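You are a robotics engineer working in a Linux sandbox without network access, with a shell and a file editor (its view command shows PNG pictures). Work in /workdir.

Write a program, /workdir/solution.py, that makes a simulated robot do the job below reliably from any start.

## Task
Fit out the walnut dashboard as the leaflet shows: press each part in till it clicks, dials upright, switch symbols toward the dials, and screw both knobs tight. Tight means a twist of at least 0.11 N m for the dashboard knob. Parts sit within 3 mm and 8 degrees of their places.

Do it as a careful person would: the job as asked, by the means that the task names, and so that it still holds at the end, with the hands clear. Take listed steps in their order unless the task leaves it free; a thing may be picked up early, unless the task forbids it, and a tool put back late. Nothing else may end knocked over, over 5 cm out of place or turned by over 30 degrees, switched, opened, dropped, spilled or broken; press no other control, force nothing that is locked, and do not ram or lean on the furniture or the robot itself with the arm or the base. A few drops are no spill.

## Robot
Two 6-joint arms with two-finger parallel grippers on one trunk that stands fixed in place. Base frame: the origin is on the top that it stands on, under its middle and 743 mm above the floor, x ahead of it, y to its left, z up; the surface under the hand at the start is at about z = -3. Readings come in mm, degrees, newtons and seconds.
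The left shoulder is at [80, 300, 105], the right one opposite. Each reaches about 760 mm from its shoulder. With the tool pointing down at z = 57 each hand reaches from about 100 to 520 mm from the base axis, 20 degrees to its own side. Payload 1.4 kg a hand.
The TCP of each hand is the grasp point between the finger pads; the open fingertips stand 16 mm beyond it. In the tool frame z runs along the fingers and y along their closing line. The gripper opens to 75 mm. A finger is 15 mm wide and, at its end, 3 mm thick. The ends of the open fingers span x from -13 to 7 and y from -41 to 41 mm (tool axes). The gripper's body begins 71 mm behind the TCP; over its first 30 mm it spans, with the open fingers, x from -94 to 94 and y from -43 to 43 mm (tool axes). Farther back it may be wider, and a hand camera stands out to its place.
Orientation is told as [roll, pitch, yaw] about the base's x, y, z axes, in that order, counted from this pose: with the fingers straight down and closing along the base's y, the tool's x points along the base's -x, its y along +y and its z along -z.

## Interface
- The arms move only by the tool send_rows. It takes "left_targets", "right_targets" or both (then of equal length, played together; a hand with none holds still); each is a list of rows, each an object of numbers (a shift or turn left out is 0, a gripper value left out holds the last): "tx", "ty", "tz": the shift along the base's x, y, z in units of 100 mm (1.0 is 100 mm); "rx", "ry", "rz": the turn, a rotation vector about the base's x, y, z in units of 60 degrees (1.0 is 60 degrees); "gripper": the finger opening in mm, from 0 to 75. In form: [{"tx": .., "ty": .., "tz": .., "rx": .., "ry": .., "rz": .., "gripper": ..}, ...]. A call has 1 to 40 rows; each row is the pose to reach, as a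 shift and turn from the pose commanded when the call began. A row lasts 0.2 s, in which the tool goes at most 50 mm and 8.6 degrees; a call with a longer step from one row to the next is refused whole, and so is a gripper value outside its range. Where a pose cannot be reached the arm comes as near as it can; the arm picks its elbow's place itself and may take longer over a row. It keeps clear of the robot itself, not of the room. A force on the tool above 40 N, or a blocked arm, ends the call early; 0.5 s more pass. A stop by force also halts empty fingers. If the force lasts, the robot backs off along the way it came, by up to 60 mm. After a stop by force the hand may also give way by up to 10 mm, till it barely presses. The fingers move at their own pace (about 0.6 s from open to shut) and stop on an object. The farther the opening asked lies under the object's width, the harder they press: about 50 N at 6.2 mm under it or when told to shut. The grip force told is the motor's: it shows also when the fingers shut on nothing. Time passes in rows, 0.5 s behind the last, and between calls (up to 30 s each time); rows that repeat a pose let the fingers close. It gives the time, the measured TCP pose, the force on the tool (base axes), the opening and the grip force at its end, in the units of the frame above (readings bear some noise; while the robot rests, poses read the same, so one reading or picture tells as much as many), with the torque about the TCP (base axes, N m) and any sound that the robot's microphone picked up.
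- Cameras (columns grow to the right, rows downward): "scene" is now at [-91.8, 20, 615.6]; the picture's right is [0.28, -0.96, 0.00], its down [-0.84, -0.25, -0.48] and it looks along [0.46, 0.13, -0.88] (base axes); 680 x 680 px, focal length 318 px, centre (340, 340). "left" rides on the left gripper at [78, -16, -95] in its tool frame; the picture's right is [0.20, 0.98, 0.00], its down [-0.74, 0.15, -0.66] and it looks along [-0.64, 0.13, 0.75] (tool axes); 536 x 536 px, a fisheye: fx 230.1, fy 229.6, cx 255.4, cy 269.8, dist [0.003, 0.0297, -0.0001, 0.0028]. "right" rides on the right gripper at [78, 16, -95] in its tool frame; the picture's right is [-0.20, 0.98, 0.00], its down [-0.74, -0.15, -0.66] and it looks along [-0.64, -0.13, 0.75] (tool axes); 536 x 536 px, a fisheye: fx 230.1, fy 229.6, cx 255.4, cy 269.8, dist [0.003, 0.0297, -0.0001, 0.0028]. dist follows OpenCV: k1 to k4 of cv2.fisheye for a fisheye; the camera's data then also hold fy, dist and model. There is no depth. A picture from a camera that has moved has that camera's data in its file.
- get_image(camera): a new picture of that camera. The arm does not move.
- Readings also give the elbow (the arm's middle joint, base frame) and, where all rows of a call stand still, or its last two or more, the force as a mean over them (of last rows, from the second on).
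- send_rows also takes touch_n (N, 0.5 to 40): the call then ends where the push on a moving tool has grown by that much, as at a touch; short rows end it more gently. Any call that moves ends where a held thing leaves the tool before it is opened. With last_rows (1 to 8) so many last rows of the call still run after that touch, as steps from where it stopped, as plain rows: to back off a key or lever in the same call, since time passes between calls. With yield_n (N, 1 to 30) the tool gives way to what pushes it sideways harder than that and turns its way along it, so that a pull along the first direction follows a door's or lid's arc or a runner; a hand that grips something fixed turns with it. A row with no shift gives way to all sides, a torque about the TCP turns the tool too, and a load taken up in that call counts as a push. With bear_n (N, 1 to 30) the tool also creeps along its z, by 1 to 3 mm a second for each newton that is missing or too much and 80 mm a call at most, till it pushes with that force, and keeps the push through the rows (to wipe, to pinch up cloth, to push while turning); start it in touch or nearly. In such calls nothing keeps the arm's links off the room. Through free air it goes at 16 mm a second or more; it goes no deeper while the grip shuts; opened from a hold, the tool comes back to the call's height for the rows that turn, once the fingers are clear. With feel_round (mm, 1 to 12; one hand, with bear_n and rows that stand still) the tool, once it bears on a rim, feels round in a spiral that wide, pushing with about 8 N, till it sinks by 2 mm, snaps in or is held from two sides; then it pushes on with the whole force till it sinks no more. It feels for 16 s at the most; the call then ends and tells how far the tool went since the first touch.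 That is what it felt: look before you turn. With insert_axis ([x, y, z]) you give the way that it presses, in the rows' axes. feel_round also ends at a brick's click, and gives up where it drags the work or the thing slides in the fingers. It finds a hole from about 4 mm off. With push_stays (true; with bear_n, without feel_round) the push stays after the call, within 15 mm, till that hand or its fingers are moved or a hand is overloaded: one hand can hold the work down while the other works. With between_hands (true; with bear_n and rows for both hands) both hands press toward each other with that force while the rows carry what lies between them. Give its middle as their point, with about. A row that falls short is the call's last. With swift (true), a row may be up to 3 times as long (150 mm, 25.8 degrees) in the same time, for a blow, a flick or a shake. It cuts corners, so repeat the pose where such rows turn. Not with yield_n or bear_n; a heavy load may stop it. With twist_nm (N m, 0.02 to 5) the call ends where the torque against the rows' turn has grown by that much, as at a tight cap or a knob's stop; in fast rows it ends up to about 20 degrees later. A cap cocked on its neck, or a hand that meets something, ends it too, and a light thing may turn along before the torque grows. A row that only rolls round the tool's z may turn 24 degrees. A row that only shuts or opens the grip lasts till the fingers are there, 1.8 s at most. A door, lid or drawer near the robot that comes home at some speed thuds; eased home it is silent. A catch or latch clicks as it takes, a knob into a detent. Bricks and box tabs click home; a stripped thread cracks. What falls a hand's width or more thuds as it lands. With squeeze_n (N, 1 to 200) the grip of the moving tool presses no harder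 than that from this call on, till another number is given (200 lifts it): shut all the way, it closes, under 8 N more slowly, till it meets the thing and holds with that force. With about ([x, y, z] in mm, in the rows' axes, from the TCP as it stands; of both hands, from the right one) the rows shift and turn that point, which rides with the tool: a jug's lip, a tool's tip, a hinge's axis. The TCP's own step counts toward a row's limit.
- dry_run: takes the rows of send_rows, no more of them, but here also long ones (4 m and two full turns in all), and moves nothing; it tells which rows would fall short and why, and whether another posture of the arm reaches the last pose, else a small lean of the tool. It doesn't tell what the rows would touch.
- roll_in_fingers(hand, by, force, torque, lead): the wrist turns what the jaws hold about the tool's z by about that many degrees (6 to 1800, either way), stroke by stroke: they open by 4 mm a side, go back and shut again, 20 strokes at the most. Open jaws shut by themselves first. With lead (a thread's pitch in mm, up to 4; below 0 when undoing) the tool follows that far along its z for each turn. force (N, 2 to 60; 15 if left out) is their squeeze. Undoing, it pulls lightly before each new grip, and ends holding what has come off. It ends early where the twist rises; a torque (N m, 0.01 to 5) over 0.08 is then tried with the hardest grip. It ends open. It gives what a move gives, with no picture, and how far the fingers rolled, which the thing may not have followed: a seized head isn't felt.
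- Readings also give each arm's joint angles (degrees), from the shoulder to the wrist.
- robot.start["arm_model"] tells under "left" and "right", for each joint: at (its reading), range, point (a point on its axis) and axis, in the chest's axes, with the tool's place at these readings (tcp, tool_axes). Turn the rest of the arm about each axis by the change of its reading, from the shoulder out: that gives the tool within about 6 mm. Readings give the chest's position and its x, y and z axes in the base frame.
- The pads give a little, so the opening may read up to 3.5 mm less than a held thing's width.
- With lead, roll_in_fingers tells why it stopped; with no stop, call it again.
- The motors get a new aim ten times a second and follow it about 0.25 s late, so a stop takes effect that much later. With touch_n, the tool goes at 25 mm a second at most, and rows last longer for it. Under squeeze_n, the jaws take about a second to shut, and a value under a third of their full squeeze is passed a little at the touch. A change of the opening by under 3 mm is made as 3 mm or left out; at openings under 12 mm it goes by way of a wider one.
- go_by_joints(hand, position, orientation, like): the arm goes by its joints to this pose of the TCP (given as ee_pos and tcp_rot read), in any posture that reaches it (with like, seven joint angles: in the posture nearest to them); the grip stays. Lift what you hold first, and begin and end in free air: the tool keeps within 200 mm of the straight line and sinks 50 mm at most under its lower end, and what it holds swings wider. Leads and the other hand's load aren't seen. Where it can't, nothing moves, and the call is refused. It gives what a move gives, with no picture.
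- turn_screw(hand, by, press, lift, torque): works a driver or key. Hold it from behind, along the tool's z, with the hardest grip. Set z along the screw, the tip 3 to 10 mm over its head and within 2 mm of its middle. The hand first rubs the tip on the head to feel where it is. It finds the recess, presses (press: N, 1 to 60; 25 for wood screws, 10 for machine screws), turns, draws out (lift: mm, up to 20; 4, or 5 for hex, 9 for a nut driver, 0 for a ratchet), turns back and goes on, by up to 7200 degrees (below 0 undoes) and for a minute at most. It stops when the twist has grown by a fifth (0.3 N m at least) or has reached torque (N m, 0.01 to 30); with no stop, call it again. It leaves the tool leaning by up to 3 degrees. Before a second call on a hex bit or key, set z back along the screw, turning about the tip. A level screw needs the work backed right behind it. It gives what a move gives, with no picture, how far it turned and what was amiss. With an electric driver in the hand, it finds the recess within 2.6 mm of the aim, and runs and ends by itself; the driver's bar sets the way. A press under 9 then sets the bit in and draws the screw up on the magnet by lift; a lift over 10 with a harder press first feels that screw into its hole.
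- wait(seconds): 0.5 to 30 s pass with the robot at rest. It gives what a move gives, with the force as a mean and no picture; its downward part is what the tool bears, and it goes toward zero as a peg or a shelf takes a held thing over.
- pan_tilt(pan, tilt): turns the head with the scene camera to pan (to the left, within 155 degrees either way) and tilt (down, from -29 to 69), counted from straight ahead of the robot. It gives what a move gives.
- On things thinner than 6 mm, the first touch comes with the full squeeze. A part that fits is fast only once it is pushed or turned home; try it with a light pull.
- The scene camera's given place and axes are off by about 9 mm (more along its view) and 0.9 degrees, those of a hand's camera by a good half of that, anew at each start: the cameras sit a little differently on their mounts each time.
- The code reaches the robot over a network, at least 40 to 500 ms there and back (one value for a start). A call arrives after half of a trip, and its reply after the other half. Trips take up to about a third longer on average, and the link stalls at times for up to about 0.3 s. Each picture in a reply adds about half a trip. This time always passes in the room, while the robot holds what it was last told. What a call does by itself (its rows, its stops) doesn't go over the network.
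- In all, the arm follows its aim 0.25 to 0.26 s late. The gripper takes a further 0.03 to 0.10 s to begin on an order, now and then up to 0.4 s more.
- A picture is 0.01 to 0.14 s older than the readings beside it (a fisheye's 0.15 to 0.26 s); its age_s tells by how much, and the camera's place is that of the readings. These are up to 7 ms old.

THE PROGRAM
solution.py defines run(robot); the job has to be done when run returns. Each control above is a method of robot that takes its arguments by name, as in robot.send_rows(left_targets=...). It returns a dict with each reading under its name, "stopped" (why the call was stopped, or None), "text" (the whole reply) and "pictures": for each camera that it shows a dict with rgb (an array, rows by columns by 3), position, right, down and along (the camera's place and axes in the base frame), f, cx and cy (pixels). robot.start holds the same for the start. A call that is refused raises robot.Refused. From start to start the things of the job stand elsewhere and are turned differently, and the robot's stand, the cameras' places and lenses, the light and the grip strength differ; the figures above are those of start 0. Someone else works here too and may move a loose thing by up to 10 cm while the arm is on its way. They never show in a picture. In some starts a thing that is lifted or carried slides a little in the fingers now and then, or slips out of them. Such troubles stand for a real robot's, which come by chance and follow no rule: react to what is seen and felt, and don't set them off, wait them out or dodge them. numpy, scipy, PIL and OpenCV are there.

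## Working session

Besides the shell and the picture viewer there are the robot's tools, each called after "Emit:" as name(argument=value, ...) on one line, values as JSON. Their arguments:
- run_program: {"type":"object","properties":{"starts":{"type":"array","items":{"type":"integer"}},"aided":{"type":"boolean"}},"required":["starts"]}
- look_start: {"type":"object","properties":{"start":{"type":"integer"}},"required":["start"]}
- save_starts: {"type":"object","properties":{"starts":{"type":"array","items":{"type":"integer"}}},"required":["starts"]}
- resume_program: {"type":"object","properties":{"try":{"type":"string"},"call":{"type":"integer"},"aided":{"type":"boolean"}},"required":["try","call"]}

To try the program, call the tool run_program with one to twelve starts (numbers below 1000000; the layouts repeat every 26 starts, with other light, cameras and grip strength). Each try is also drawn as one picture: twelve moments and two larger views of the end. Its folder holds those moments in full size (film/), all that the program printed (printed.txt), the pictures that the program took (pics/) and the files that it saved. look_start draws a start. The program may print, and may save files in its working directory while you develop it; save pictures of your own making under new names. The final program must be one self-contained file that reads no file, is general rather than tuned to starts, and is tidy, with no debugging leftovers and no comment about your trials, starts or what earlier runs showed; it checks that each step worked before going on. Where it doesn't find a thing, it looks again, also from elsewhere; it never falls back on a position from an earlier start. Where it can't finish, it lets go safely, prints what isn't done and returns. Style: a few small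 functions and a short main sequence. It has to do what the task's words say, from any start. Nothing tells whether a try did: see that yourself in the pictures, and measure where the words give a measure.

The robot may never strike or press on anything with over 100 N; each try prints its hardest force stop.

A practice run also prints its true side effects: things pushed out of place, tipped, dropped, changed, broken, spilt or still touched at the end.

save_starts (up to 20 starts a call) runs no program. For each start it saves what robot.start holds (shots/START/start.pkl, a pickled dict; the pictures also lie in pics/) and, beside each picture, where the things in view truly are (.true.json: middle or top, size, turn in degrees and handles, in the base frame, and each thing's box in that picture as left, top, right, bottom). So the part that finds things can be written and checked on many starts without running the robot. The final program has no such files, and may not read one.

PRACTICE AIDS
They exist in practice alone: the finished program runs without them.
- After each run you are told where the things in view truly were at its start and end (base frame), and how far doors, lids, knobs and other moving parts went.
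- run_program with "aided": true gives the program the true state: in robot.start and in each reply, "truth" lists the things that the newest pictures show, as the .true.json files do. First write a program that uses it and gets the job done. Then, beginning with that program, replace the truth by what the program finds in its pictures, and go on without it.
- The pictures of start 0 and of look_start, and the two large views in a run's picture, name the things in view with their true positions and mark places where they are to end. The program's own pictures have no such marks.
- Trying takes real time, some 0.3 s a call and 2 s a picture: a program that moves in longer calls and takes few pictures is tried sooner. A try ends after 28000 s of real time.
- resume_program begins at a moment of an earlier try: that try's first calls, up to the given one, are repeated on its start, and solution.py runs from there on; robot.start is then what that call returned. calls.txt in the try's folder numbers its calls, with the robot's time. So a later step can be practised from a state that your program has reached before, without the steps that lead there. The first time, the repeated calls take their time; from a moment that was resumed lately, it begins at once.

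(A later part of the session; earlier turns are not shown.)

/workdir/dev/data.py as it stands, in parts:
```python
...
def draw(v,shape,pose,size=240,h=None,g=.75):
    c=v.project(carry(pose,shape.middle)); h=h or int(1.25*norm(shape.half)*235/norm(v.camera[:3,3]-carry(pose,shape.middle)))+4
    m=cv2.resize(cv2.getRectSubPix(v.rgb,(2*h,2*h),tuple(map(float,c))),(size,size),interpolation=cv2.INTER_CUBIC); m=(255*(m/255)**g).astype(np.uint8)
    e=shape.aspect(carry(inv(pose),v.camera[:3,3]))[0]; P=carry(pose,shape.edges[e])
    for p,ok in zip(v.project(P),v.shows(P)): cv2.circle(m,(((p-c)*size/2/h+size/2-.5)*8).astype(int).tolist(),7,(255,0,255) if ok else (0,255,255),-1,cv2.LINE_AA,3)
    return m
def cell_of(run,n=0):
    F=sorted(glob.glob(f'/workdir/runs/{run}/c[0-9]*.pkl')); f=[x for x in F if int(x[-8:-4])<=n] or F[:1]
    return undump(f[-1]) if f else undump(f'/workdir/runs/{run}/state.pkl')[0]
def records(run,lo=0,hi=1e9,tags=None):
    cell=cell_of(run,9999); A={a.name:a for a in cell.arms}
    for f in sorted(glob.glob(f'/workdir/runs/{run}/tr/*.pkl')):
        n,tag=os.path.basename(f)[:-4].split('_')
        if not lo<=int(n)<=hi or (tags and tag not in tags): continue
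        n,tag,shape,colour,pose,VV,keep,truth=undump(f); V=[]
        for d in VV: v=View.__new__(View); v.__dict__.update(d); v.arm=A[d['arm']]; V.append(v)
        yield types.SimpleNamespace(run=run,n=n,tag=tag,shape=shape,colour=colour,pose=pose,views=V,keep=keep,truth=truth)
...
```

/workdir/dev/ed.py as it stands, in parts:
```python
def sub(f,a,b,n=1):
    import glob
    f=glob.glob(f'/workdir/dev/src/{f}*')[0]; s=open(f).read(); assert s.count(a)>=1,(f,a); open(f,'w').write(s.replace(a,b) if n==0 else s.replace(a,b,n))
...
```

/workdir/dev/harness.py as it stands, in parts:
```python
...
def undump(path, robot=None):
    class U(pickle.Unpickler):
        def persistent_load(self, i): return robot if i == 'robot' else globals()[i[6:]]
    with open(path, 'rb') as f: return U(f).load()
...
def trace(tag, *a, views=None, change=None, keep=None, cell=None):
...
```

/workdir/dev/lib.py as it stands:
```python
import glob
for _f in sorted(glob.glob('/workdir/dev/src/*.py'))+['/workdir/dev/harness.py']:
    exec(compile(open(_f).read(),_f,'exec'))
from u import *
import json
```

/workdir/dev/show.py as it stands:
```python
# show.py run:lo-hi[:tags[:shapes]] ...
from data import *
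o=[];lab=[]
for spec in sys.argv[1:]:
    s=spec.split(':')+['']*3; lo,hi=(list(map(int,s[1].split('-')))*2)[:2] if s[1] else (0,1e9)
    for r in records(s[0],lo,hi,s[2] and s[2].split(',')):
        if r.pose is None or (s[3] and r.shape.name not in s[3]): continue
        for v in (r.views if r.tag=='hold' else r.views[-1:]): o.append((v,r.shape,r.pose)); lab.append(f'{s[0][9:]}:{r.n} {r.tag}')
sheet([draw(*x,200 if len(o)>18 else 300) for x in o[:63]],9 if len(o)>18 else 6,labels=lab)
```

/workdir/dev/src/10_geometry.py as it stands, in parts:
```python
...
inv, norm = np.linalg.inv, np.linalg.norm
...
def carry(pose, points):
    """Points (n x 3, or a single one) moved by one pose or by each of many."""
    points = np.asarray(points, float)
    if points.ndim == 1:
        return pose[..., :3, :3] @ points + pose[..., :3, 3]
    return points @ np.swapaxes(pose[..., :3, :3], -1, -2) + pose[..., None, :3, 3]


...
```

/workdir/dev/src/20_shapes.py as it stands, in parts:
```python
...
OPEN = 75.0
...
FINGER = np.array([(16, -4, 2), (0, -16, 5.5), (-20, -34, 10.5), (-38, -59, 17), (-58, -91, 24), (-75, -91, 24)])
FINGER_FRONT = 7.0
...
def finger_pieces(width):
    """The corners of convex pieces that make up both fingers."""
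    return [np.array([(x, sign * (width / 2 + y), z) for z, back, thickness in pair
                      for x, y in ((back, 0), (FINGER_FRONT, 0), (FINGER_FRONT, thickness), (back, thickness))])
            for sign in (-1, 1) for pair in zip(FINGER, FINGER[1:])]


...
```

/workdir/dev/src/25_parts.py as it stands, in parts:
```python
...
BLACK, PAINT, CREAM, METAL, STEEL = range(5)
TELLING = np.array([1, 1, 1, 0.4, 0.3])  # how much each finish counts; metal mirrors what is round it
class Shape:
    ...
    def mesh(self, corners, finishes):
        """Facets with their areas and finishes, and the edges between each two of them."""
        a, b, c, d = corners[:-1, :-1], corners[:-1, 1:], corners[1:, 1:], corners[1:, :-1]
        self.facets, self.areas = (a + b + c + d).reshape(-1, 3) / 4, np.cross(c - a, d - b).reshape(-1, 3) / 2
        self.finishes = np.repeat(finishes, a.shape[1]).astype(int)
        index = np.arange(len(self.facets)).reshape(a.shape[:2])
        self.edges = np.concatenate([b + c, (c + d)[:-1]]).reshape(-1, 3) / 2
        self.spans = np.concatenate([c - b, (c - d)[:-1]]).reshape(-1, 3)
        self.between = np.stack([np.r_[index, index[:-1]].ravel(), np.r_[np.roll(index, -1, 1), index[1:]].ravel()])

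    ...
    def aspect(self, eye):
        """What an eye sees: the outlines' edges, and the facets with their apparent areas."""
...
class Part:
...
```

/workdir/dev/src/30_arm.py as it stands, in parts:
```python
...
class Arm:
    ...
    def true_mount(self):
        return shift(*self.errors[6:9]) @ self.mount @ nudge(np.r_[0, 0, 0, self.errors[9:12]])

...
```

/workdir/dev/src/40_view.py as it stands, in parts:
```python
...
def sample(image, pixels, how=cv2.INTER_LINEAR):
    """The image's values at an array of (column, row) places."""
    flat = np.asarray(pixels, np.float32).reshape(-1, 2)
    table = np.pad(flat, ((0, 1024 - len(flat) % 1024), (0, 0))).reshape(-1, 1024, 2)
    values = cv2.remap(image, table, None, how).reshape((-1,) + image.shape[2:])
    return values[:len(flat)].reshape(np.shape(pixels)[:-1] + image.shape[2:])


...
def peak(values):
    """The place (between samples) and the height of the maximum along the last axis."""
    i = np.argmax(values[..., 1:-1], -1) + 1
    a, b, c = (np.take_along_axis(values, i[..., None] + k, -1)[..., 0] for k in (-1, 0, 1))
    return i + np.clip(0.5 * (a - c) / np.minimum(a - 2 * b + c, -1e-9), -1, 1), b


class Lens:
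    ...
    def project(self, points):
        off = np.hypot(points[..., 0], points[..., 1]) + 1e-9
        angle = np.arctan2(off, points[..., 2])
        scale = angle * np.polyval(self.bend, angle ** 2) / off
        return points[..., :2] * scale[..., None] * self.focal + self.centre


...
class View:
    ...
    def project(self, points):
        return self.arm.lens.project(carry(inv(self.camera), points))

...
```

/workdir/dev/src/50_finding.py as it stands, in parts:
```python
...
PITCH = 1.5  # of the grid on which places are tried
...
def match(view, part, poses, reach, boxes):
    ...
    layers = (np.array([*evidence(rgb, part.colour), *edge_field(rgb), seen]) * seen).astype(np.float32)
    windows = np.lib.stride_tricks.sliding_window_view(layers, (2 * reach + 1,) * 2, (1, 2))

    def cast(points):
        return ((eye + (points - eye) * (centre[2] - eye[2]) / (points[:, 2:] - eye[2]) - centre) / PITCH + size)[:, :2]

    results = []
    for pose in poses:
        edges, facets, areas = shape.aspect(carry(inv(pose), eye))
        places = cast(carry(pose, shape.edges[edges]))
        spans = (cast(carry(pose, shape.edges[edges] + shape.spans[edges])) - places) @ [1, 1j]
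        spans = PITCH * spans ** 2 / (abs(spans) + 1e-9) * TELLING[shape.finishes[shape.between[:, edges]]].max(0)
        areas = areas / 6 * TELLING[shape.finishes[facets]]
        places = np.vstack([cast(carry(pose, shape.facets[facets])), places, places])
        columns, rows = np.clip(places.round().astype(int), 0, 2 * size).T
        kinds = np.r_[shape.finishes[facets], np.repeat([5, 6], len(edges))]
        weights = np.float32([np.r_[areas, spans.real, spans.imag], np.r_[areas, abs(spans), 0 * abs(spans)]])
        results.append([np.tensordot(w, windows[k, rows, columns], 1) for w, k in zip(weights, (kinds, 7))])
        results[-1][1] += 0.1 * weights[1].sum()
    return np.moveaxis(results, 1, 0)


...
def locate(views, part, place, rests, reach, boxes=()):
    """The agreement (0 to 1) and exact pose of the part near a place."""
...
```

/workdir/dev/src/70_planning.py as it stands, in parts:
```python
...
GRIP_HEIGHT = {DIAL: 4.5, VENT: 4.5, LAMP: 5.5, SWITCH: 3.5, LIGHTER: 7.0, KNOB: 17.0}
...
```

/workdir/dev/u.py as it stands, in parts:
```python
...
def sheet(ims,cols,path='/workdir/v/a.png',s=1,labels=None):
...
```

View /workdir/v/a.png

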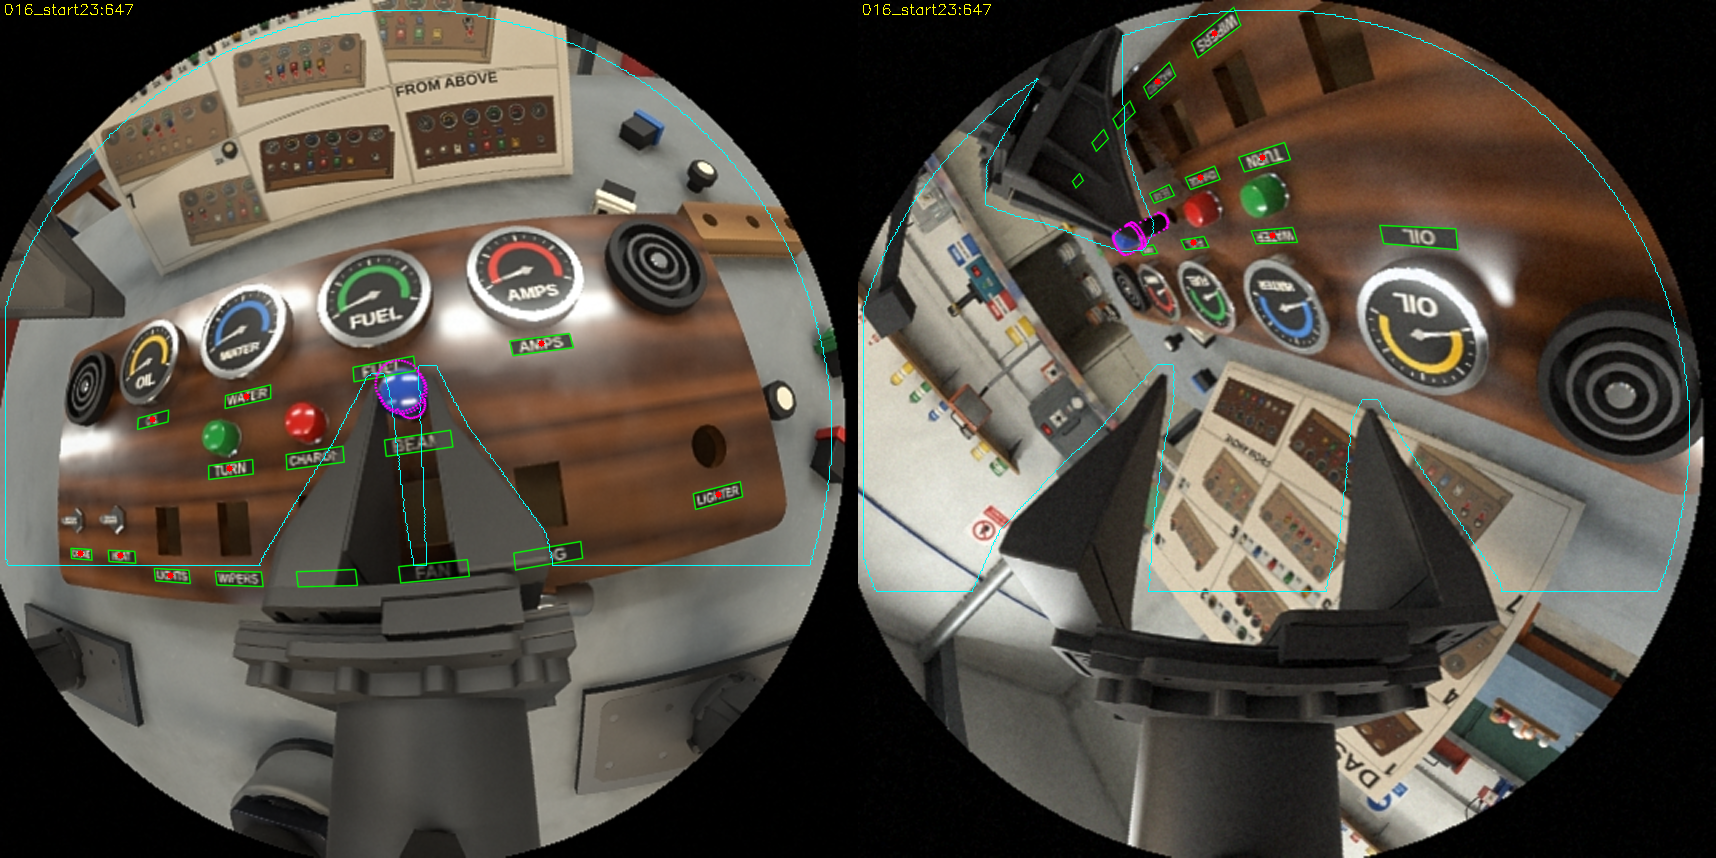

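```bash
cd /workdir/dev; cat u.py | head -20; cat > t25.py <<'E'
from data import *
RUNS=[os.path.basename(r) for r in sorted(glob.glob('/workdir/runs/01[246]_*'))]
o=[];lab=[]
for run in RUNS:
    R=list(records(run,0,200,['survey']))
    if not R: continue
    for name in('left','right'):
        V=[v for v in R[0].views if v.arm.name==name]; a=V[0].arm
        out=[]
        for M in (a.mount,a.true_mount()):
            z=np.linspace(-15,12,14); th=np.interp(z,FINGER[::-1,0],FINGER[::-1,2]); res=[]
            for s,t in((-1,1),(-1,0),(1,0),(1,1)):
                d=np.arange(-4,4.01,.2)
                P=np.stack(np.broadcast_arrays(FINGER_FRONT,s*(OPEN/2+t*th)+d[:,None],z),-1)
                px=a.lens.project(carry(inv(M),P))
                g=np.mean([abs(np.gradient(sample(np.log(v.rgb.mean(-1)+10).astype(np.float32),px,cv2.INTER_CUBIC).mean(1))) for v in V],0)
                res.append(peak(g)[0]*.2-4)
            out.append(np.round(res,1))
        print(run,name,len(V),*out,out[1][[0,3]].mean().round(2))
        m=np.mean([v.rgb for v in V],0).astype(np.uint8)[200:320,150:390]; m=cv2.resize(m,None,fx=2.5,fy=2.5,interpolation=cv2.INTER_CUBIC)
        for piece in finger_pieces(OPEN):
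            for p in a.lens.project(carry(inv(a.true_mount()),piece)): cv2.circle(m,(((p-[150,200])*2.5+.75)*8).astype(int).tolist(),8,(255,0,255),-1,cv2.LINE_AA,3)
        o.append(m); lab.append(run+name)
sheet(o[-6:],3,labels=lab[-6:])
E
python t25.py 2>&1 | tail -30
```

```text
import cv2, numpy as np
np.set_printoptions(suppress=True,precision=2,linewidth=200)
def sheet(ims,cols,path='/workdir/v/a.png',s=1,labels=None):
    out=[]
    for i,m in enumerate(ims):
        m=np.ascontiguousarray(m)
        if m.dtype!=np.uint8: m=np.clip(m,0,255).astype(np.uint8)
        if m.ndim==2: m=cv2.cvtColor(m,cv2.COLOR_GRAY2RGB)
        m=cv2.resize(m,None,fx=s,fy=s,interpolation=cv2.INTER_AREA if s<1 else cv2.INTER_CUBIC)
        cv2.putText(m,str(labels[i] if labels is not None else i),(3,14),0,.5,(255,255,0),1); out.append(m)
    H=max(m.shape[0] for m in out);W=max(m.shape[1] for m in out)
    out=[np.pad(m,((0,H-m.shape[0]),(0,W-m.shape[1]),(0,0))) for m in out]
    while len(out)%cols: out.append(out[0]*0)
    cv2.imwrite(path,np.vstack([np.hstack(out[i:i+cols]) for i in range(0,len(out),cols)])[...,::-1])
def plot(x,y,c=None,w=320,h=200,yl=None,t=''):
    im=np.full((h,w,3),255,np.uint8); x=np.asarray(x,float);y=np.asarray(y,float)
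    x0,x1=x.min(),x.max()+1e-9; y0,y1=yl or (y.min(),y.max()+1e-9)
    f=lambda a,b:(int(10+(a-x0)/(x1-x0)*(w-20)),int(h-15-(b-y0)/(y1-y0)*(h-30)))
    cv2.line(im,f(x0,0),f(x1,0),(200,200,200)); cv2.rectangle(im,(0,0),(w-1,h-1),(0,0,0))
    for i in range(len(x)): cv2.circle(im,f(x[i],y[i]),2,(255,0,0) if c is not None and c[i]>0 else (0,0,255),-1)
012_start1 left 8 [-4.  -0.9 -2.5 -3. ] [ 1.1  3.9  3.3 -1.7] -0.3
012_start1 right 4 [ 1.9 -2.4 -2.   2.6] [ 0.9 -4.  -4.  -0.8] 0.05
012_start2 left 5 [ 0.4  2.4 -3.3  0.8] [ 1.4  4.   4.  -0.5] 0.45
012_start2 right 7 [-1.9  4.   0.1 -4. ] [ 1.6  0.8 -2.3  0.2] 0.9
012_start6 left 6 [-1.1  2.6  4.   4. ] [ 1.6  3.3  3.2 -2.2] -0.3
012_start6 right 8 [ 2.5 -2.2  2.2 -3.4] [ 2.8 -2.5 -3.8 -1.6] 0.6
014_start14 left 6 [ 3.8 -2.1 -2.7 -3.6] [ 0.   2.1 -1.3 -1.8] -0.9
014_start14 right 6 [-3.4  2.6 -2.6 -1.7] [ 1.9 -3.8 -3.3 -1. ] 0.45
014_start15 left 8 [4. 1. 4. 3.] [ 0.8  2.2  3.7 -1.7] -0.45
014_start15 right 5 [-0.9  0.  -3.9 -3.3] [ 1.  -4.  -3.2 -0.7] 0.15
016_start16 left 5 [ 3.6  4.   3.5 -4. ] [ 1.1  3.6  3.2 -1.6] -0.25
016_start16 right 9 [ 2.4 -0.1 -1.1  1.5] [ 1.4 -3.2 -3.7 -1.1] 0.15
016_start17 left 4 [3.9 0.9 2.7 4. ] [ 0.7  3.5  3.3 -0.8] -0.05
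016_start17 right 9 [ 4.  -0.4 -1.2  2.4] [ 1.2  0.4 -3.9 -0.8] 0.2
016_start18 left 3 [-1.   0.6  1.   2.7] [ 1.2  0.2 -0.8 -1.9] -0.35
016_start18 right 9 [ 0.2  3.4  2.6 -2.5] [ 1.2  0.2  3.8 -1.2] 0.0
016_start19 left 6 [ 3.8 -1.8  2.4  3. ] [ 1.2  3.6 -0.3 -0.6] 0.3
016_start19 right 7 [-0.1 -0.5  0.9 -3.6] [ 1.7  0.8 -3.2 -1.1] 0.3
016_start20 left 4 [ 2.1  1.7 -3.   3.6] [ 1.6  4.   3.7 -1.1] 0.25
016_start20 right 10 [ 0.9  3.8 -1.2  1.9] [ 2.  -3.9 -4.  -1.3] 0.35
016_start21 left 5 [ 1.1  0.1  2.4 -2.8] [ 0.9  4.   3.2 -1.7] -0.4
016_start21 right 9 [-2.5 -1.9  2.2 -1.6] [ 1.9  1.  -2.6 -0.6] 0.65
016_start22 left 6 [ 2.7 -3.4 -2.3  1.6] [ 0.8  3.8  3.6 -1.3] -0.25
016_start22 right 6 [ 1.5  3.4  1.5 -2.3] [ 1.7  0.8 -3.1 -0.9] 0.4
016_start23 left 6 [ 0.7  3.  -1.7 -2.9] [ 1.1  4.  -0.2 -1.1] 0.0
016_start23 right 8 [-0.9 -0.4 -4.  -0.2] [ 1.3  0.5 -3.2 -0.7] 0.3
```

View /workdir/v/a.png

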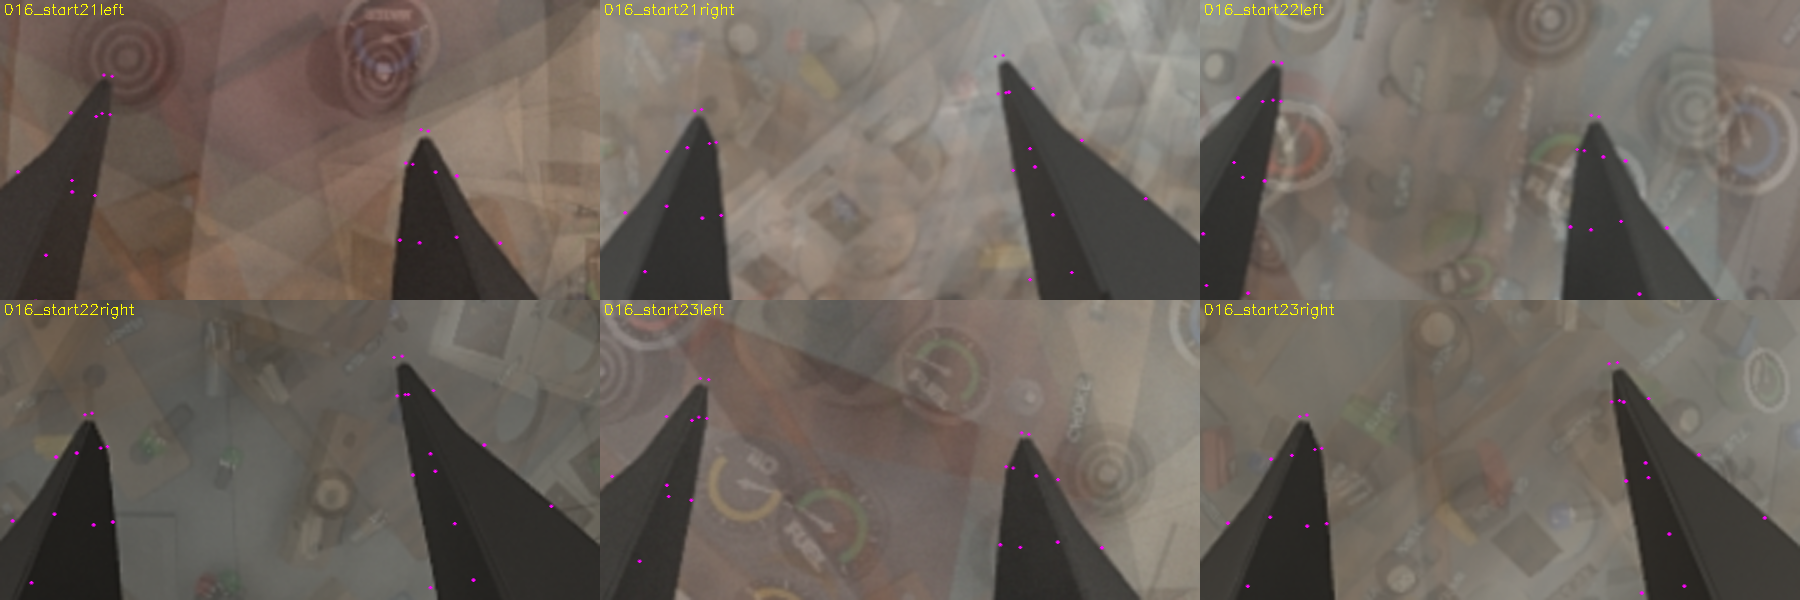

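```bash
cd /workdir/dev; cat > t26.py <<'E'
from data import *
RUNS=[os.path.basename(r) for r in sorted(glob.glob('/workdir/runs/01[46]_*'))]
for run in RUNS:
    D={}
    for r in records(run,0,1e9,['hold']):
        h=inv(r.views[0].tool)@r.pose
        D.setdefault((r.shape.name,r.views[0].arm.name[0]),[]).append(carry(h,[0,0,GRIP_HEIGHT[r.shape]])[1])
    print(run[9:],' '.join(f'{k[0][:2]}{k[1].upper()} {np.mean(v):.1f}±{np.std(v):.1f}' for k,v in sorted(D.items(),key=lambda x:x[0][1])))
E
python t26.py 2>&1 | tail -30; python show.py 016_start16::hold:lamp 016_start18::hold:lamp 016_start22::hold:lamp
```

```text
14 diL -0.9±0.1 veL -0.8±0.1 laL -0.7±0.0 swL -0.9±0.1 liL -0.6±0.0 knL -0.3±0.0 laR 0.0±0.1
15 diL -0.2±0.0 veL -0.3±0.1 swL -0.4±0.1 liL -0.3±0.0 knL 0.3±0.2 laR -0.0±0.1
16 diL 0.3±0.1 veL 0.2±0.0 laL 0.3±0.3 swL -0.0±0.0 diR -0.1±0.0 veR -0.1±0.0 swR -0.1±0.1
17 veL -0.1±0.0 laL -0.2±0.1 diR -0.0±0.1 veR -0.0±0.0 laR -0.0±0.0 swR -0.0±0.1 liR -0.2±0.0 knR -0.1±0.0
18 laL 0.0±0.0 diR -0.1±0.1 veR -0.1±0.0 laR -0.1±0.1 swR -0.0±0.1 liR -0.1±0.1 knR -0.1±0.0
19 diL -0.1±0.1 veL -0.3±0.1 swL -0.2±0.1 knL -0.1±0.0 diR -0.0±0.0 laR 0.2±0.2 swR 0.2±0.1 liR -0.3±0.0
20 diL 0.5±0.1 veL 0.3±0.0 laL 0.4±0.0 swL 0.3±0.0 diR -0.5±0.1 veR -0.4±0.0 laR -0.5±0.1 swR -0.3±0.1 liR -0.6±0.0 knR -0.4±0.0
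21 diL 0.4±0.1 veL 0.2±0.0 laL 0.3±0.1 diR 0.4±0.1 veR 0.5±0.1 laR 0.4±0.1 swR 0.5±0.2 liR 0.2±0.0 knR 0.3±0.0
22 diL 0.1±0.0 veL 0.1±0.0 laL 0.0±0.1 swL -0.1±0.0 liL 0.2±0.1 knL 0.2±0.0 laR 0.1±0.1
23 diL 0.1±0.0 veL 0.1±0.1 swL 0.1±0.1 laR -1.2±1.1 swR 0.5±0.1 liR -0.0±0.0 knR 0.1±0.0
```

View /workdir/v/a.png

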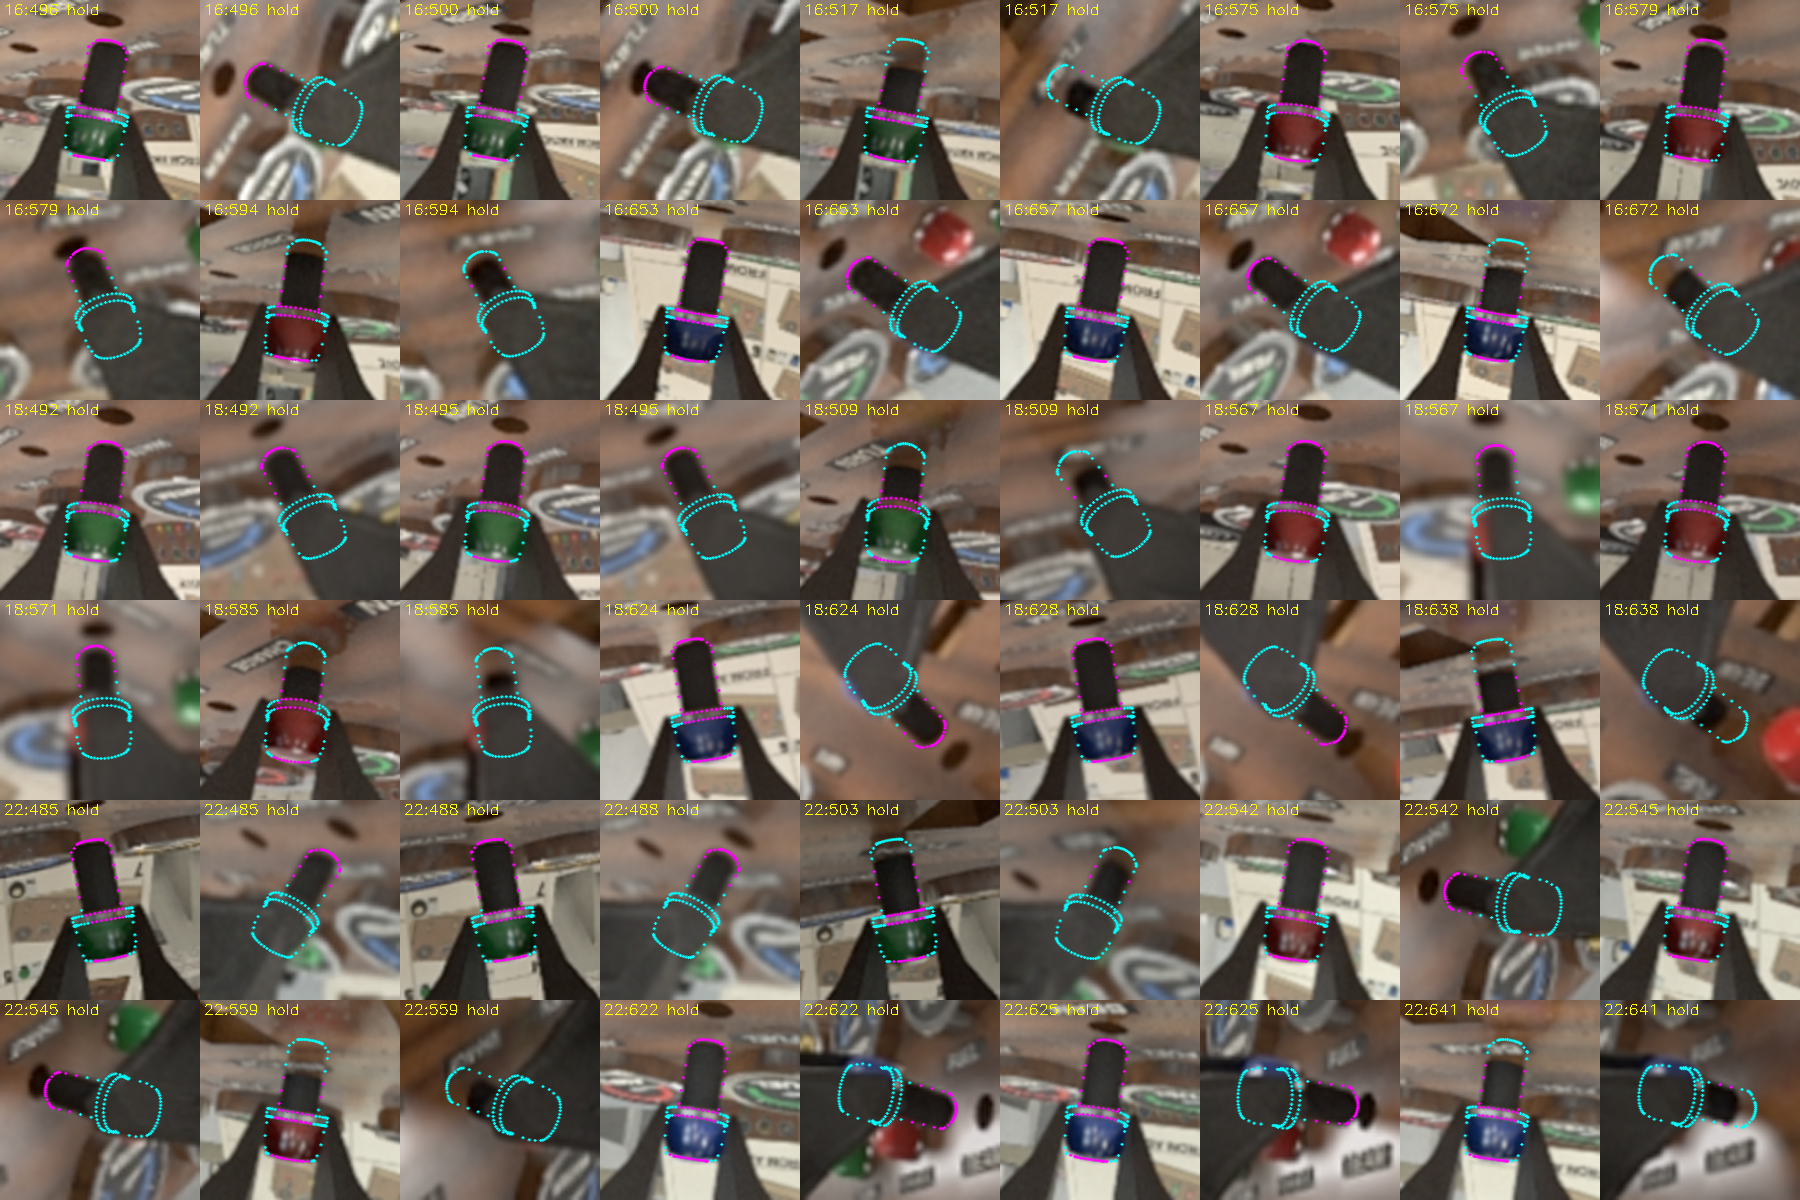

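```bash
cd /workdir/dev; cat > t27.py <<'E'
from data import *
RUNS=[os.path.basename(r) for r in sorted(glob.glob('/workdir/runs/01[46]_*'))]
D={}
for run in RUNS:
    R=list(records(run,0,1e9,['hold'])); groups=[[R[0]]]
    for a,b in zip(R,R[1:]):
        if b.n-a.n<25 : groups[-1].append(b)
        else: groups.append([b])
    for g in groups:
        H=[inv(r.views[0].tool)@r.pose for r in g[:3]]; L=[np.degrees(np.arctan2(-h[0,2],-h[2,2])) for h in H]; F=np.array([carry(h,[0,0,g[0].shape.bottom]) for h in H])
        D.setdefault(g[0].shape.name,[]).append((L[0],np.ptp(L),norm(F[1]-F[0])))
    cell,log=undump(f'/workdir/runs/{run}/state.pkl'); T={}
    for l in log:
        for t in l[3].get('truth') or []: T[t['name']]=t
    yaw=np.degrees(np.arctan2(*cell.panel[1::-1,0]))
    key=[k for k in T['oil dial gauge'] if 'yaw' in k or 'turn' in k][0]
    print(run,[round(t[key]-yaw) for n,t in sorted(T.items()) if 'dial' in n],[round(t[key]-yaw) for n,t in sorted(T.items()) if 'switch' in n])
for k,v in D.items(): print(k,' '.join(f'{a:.0f}:{b:.0f}/{c:.1f}' for a,b,c in sorted(v)))
E
python t27.py 2>&1 | tail -30
```

```text
014_start14 [0, 1, 1, 1] [0, 0, 0, 1, 1]
014_start15 [1, 2, 2, 3] [1, 1, 1, 1, 1]
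016_start16 [0, -1, -1, -1] [-1, 91, -1, -1, -1]
016_start17 [1, 1, 0, 0] [0, 0, 148, 0, 0]
016_start18 [0, 2, 1, 1] [1, 0, 0, 0, 0]
016_start19 [0, 1, -1, -8] [0, 0, 0, 0, 0]
016_start20 [0, 1, 0, 1] [0, 0, 0, 0, 0]
016_start21 [0, 0, 0, 0] [0, 0, 0, 0, 0]
016_start22 [0, 1, 0, 1] [0, 0, 0, 0, 0]
016_start23 [1, 2, 1, 1] [0, 0, 0, 0, 0]
dial -22:1/0.5 -9:2/0.2 -9:1/0.3 -5:1/0.1 -5:2/0.2 -5:1/0.4 -1:1/0.4 -0:1/0.1 4:0/0.3 4:0/0.2 4:0/0.2 4:1/0.1 4:1/0.3 8:0/0.2 8:0/0.3 11:1/0.2 11:0/0.1 12:0/0.1 12:0/0.1 12:0/0.2 12:0/0.0 12:0/0.1 12:1/0.3 12:1/0.4 16:0/0.2 16:0/0.1 16:1/0.4 16:1/0.1 17:0/0.1 17:1/0.0 17:0/0.1 17:1/0.3 20:0/0.1 21:1/0.0 25:1/0.3 29:0/0.1 33:0/0.1 35:1/1.1 37:0/0.1 39:0/0.0 39:1/1.1 39:0/0.2 39:0/0.1 39:0/0.0 39:0/0.1 39:0/0.0 40:0/0.6 40:1/0.7 40:1/0.7
vent 3:0/0.3 8:0/0.3 10:0/0.2 11:0/0.1 11:1/0.4 11:0/0.1 12:1/0.2 12:1/0.1 15:1/0.2 16:1/0.3 19:1/0.2 19:0/0.1 19:0/0.2 19:1/0.3 20:1/0.1 20:0/0.1 28:0/0.1 28:1/0.5 40:0/0.1
lamp -53:2/1.0 39:10/0.9 40:6/2.0 41:10/1.0 41:6/1.1 42:9/0.2 42:9/0.2 43:1/0.6 43:5/0.8 44:7/0.3 49:6/0.3 49:1/0.4 50:3/0.7 50:7/1.1 50:2/0.6 50:2/0.1 51:1/0.1 52:5/0.1 52:1/0.2 52:6/0.3 52:5/0.2 53:6/0.4 54:3/0.6 55:1/0.1 55:6/0.3 56:4/0.9 56:4/0.2 60:10/0.6 62:5/0.7 67:10/0.3
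switch -22:7/3.4 -12:4/0.2 -12:6/0.6 -8:1/0.3 -7:2/0.3 -5:8/4.2 -4:2/0.4 -4:2/0.8 -3:3/0.4 -2:3/0.5 -2:5/3.0 -1:4/0.5 -1:3/1.7 -1:0/2.0 -1:1/0.5 -0:1/0.4 0:1/0.5 0:1/0.7 0:2/0.5 0:3/0.2 1:4/0.4 2:3/0.6 2:1/0.7 2:5/0.2 3:1/0.3 3:3/1.4 3:3/0.2 4:3/0.3 4:1/0.4 5:2/1.3 5:3/0.4 7:2/0.5 7:2/0.6 7:1/0.2 7:4/0.3 10:1/1.0 10:2/0.6 11:1/0.8 11:3/0.1 11:9/0.3 12:3/0.6 12:5/0.6 15:2/0.0 15:3/0.2 15:2/0.6 16:2/0.1 18:2/0.6 24:6/2.2
lighter 4:2/0.4 5:3/0.3 7:2/0.2 11:2/0.6 12:2/0.3 12:2/0.2 17:0/0.1 17:1/0.2 17:4/0.2
knob 0:0/0.0 1:0/0.0 4:0/0.1 5:0/0.1 6:1/0.3 7:1/0.4 7:0/0.1 7:2/0.2 8:0/0.2 8:1/0.4 11:2/1.4 12:2/0.1 13:1/0.2 13:2/0.1 15:1/0.4 16:0/0.3 20:5/0.3 22:1/0.3
```

```bash
cd /workdir/dev; cat t15.py; cat ed.py; cp -r src src_old3; cat > t28.py <<'E'
from data import *
RUNS=[os.path.basename(r) for r in sorted(glob.glob('/workdir/runs/01[2-9]_*')+glob.glob('/workdir/runs/0[2-9]*'))]
o=[];lab=[]
for run in RUNS:
    if not os.path.exists(f'/workdir/runs/{run}/trace.txt'): continue
    for l in open(f'/workdir/runs/{run}/trace.txt'):
        w=l.split()
        if w[1]=='inspect' and w[3]==sys.argv[1]:
            r=next(records(run,int(w[0]),int(w[0]),['inspect'])); c=cell_of(run,r.n); p=Part(r.shape,r.colour)
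            s,pose=locate(r.views[-2:],p,np.r_[carry(r.pose,r.shape.middle)[:2],c.table],r.shape.rests,28)
            o.append(draw(r.views[-1],r.shape,pose,150)); lab.append(f'{run[9:]}:{r.n} {s:.2f}')
sheet(o[:72],12,labels=lab)
E
time python t28.py lighter
```

```text
# re-run locate on recorded inspect views: score per rest
from data import *
for spec in sys.argv[1:]:
  s=spec.split(':')+['']*2; lo,hi=(list(map(int,s[1].split('-')))*2)[:2] if s[1] else (0,1e9)
  for r in records(s[0],lo,hi,['inspect']):
    if s[2] and r.shape.name not in s[2]: continue
    cell=cell_of(s[0],r.n); p=Part(r.shape,r.colour); place=np.r_[carry(r.pose,r.shape.middle)[:2],cell.table]
    F=[locate(r.views[-2:],p,place,[x],20) for x in r.shape.rests]; v=r.views[-1]; d=v.camera[:3,3]-place
    print(s[0][9:],r.n,p.name,len(r.views),int(norm(d)),int(np.degrees(np.arcsin(d[2]/norm(d)))),np.array([f[0] for f in F]),f'bare {locate(r.views[-2:],p,place+[0,60,0],r.shape.rests,10)[0]:.2f}')
def sub(f,a,b,n=1):
    import glob
    f=glob.glob(f'/workdir/dev/src/{f}*')[0]; s=open(f).read(); assert s.count(a)>=1,(f,a); open(f,'w').write(s.replace(a,b) if n==0 else s.replace(a,b,n))
def redef(f,name,new,indent=''):
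    """replace a whole def"""
    import glob,re
    f=glob.glob(f'/workdir/dev/src/{f}*')[0]; s=open(f).read()
    m=re.search(rf'^{indent}def {name}\(.*?(?=\n+(?:{indent}|)[^\s]|\n*\Z)',s,re.S|re.M); assert m,name
    open(f,'w').write(s[:m.start()]+new.strip('\n')+s[m.end():])
real	0m14.950s
user	0m26.343s
sys	0m0.132s
```

View /workdir/v/a.png

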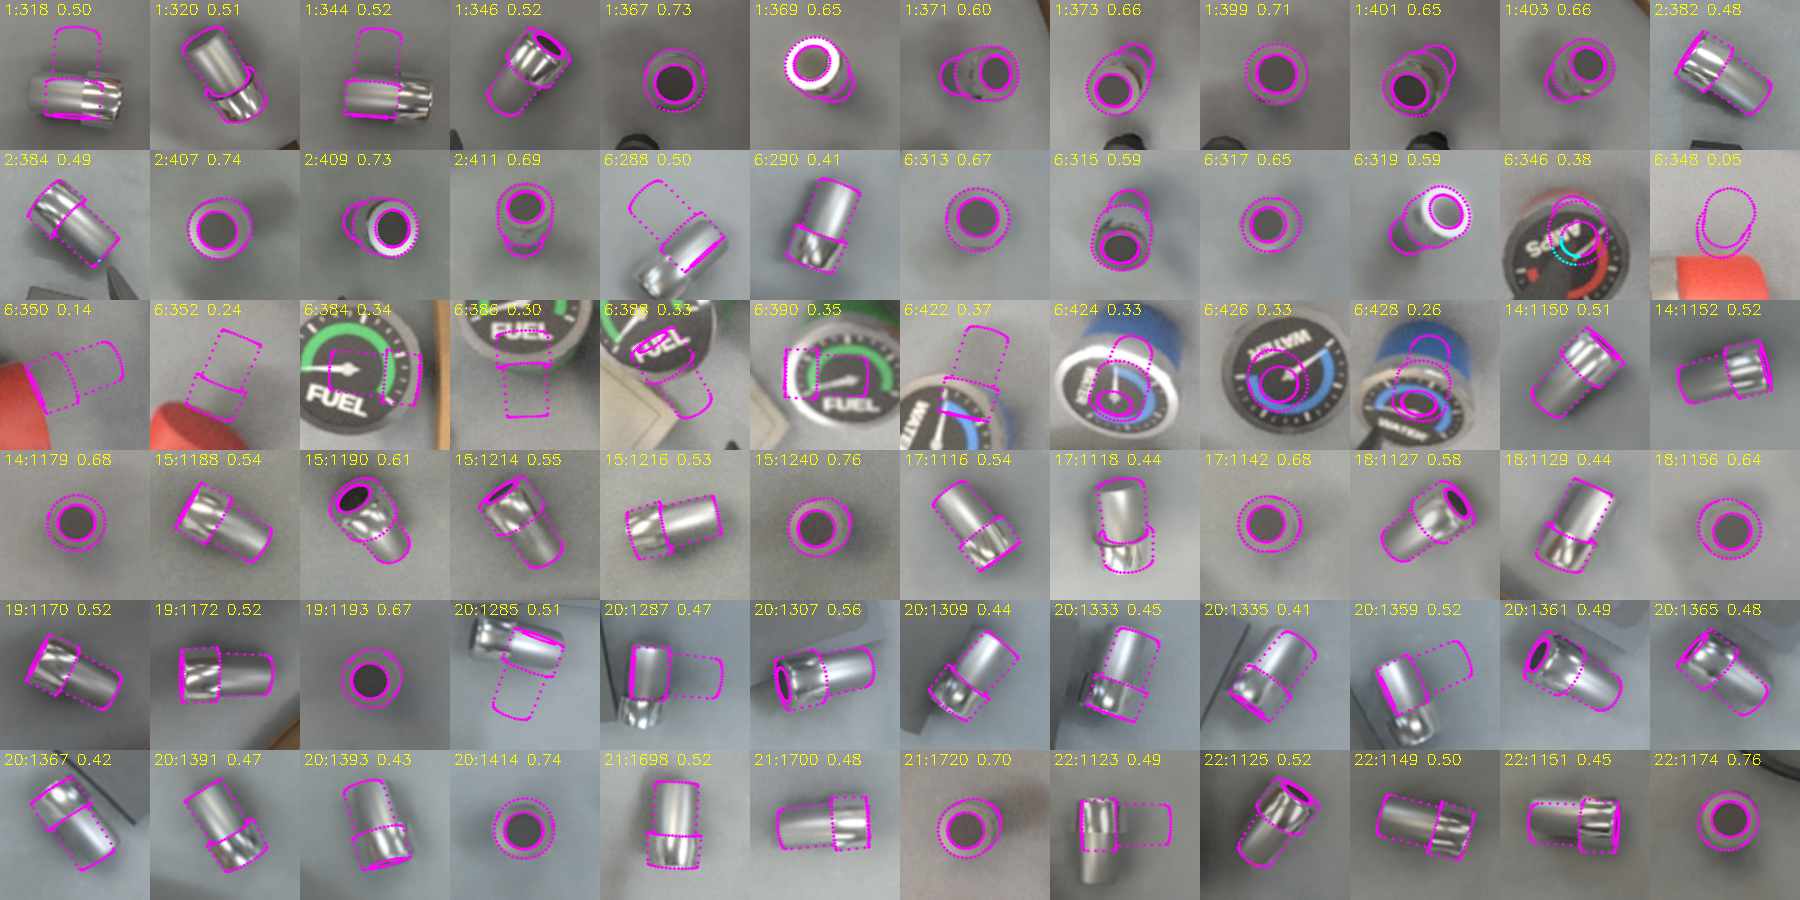

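```bash
cd /workdir/dev; python - <<'E'
from ed import *
sub('20','''        self.finishes = np.repeat(finishes, a.shape[1]).astype(int)
''','''        self.finishes = np.repeat(finishes, a.shape[1]).astype(int)
        self.streaky = (self.finishes >= METAL) & (abs(self.areas[:, 2]) < norm(self.areas, axis=1) / 3)
''')
sub('50','''        edges, facets, areas = shape.aspect(carry(inv(pose), eye))
        places = cast(carry(pose, shape.edges[edges]))
        spans = (cast(carry(pose, shape.edges[edges] + shape.spans[edges])) - places) @ [1, 1j]
        spans = PITCH * spans ** 2 / (abs(spans) + 1e-9) * TELLING[shape.finishes[shape.between[:, edges]]].max(0)
        areas = areas / 6 * TELLING[shape.finishes[facets]]
        places = np.vstack([cast(carry(pose, shape.facets[facets])), places, places])
        columns, rows = np.clip(places.round().astype(int), 0, 2 * size).T
        kinds = np.r_[shape.finishes[facets], np.repeat([5, 6], len(edges))]
''','''        edges, facets, areas = shape.aspect(carry(inv(pose), eye))
        areas = areas / 6 * TELLING[shape.finishes[facets]]
        streaks = shape.streaky[facets] & (abs(pose[2, 2]) < 0.9)  # lights show on lying metal as lines along its axis
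        lines = np.vstack([shape.edges[edges], shape.facets[facets[streaks]]])
        places = cast(carry(pose, lines))
        spans = (cast(carry(pose, lines + np.vstack([shape.spans[edges], *[(0, 0, 1)] * streaks.sum()]))) - places) @ [1, 1j]
        lengths = PITCH * abs(spans[:len(edges)]) * TELLING[shape.finishes[shape.between[:, edges]]].max(0)
        spans = np.exp(2j * np.angle(spans)) * np.r_[lengths, areas[streaks]]
        places = np.vstack([cast(carry(pose, shape.facets[facets])), places, places])
        columns, rows = np.clip(places.round().astype(int), 0, 2 * size).T
        kinds = np.r_[shape.finishes[facets], np.repeat([5, 6], len(lines))]
''')
E
time python t28.py lighter
```

```text
Traceback (most recent call last):
  File "<stdin>", line 2, in <module>
  File "/workdir/dev/ed.py", line 3, in sub
    f=glob.glob(f'/workdir/dev/src/{f}*')[0]; s=open(f).read(); assert s.count(a)>=1,(f,a); open(f,'w').write(s.replace(a,b) if n==0 else s.replace(a,b,n))
                                                                       ^^^^^^^^^^^^^
AssertionError: ('/workdir/dev/src/20_shapes.py', '        self.finishes = np.repeat(finishes, a.shape[1]).astype(int)\n')

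real	0m16.515s
user	0m27.995s
sys	0m0.176s
```

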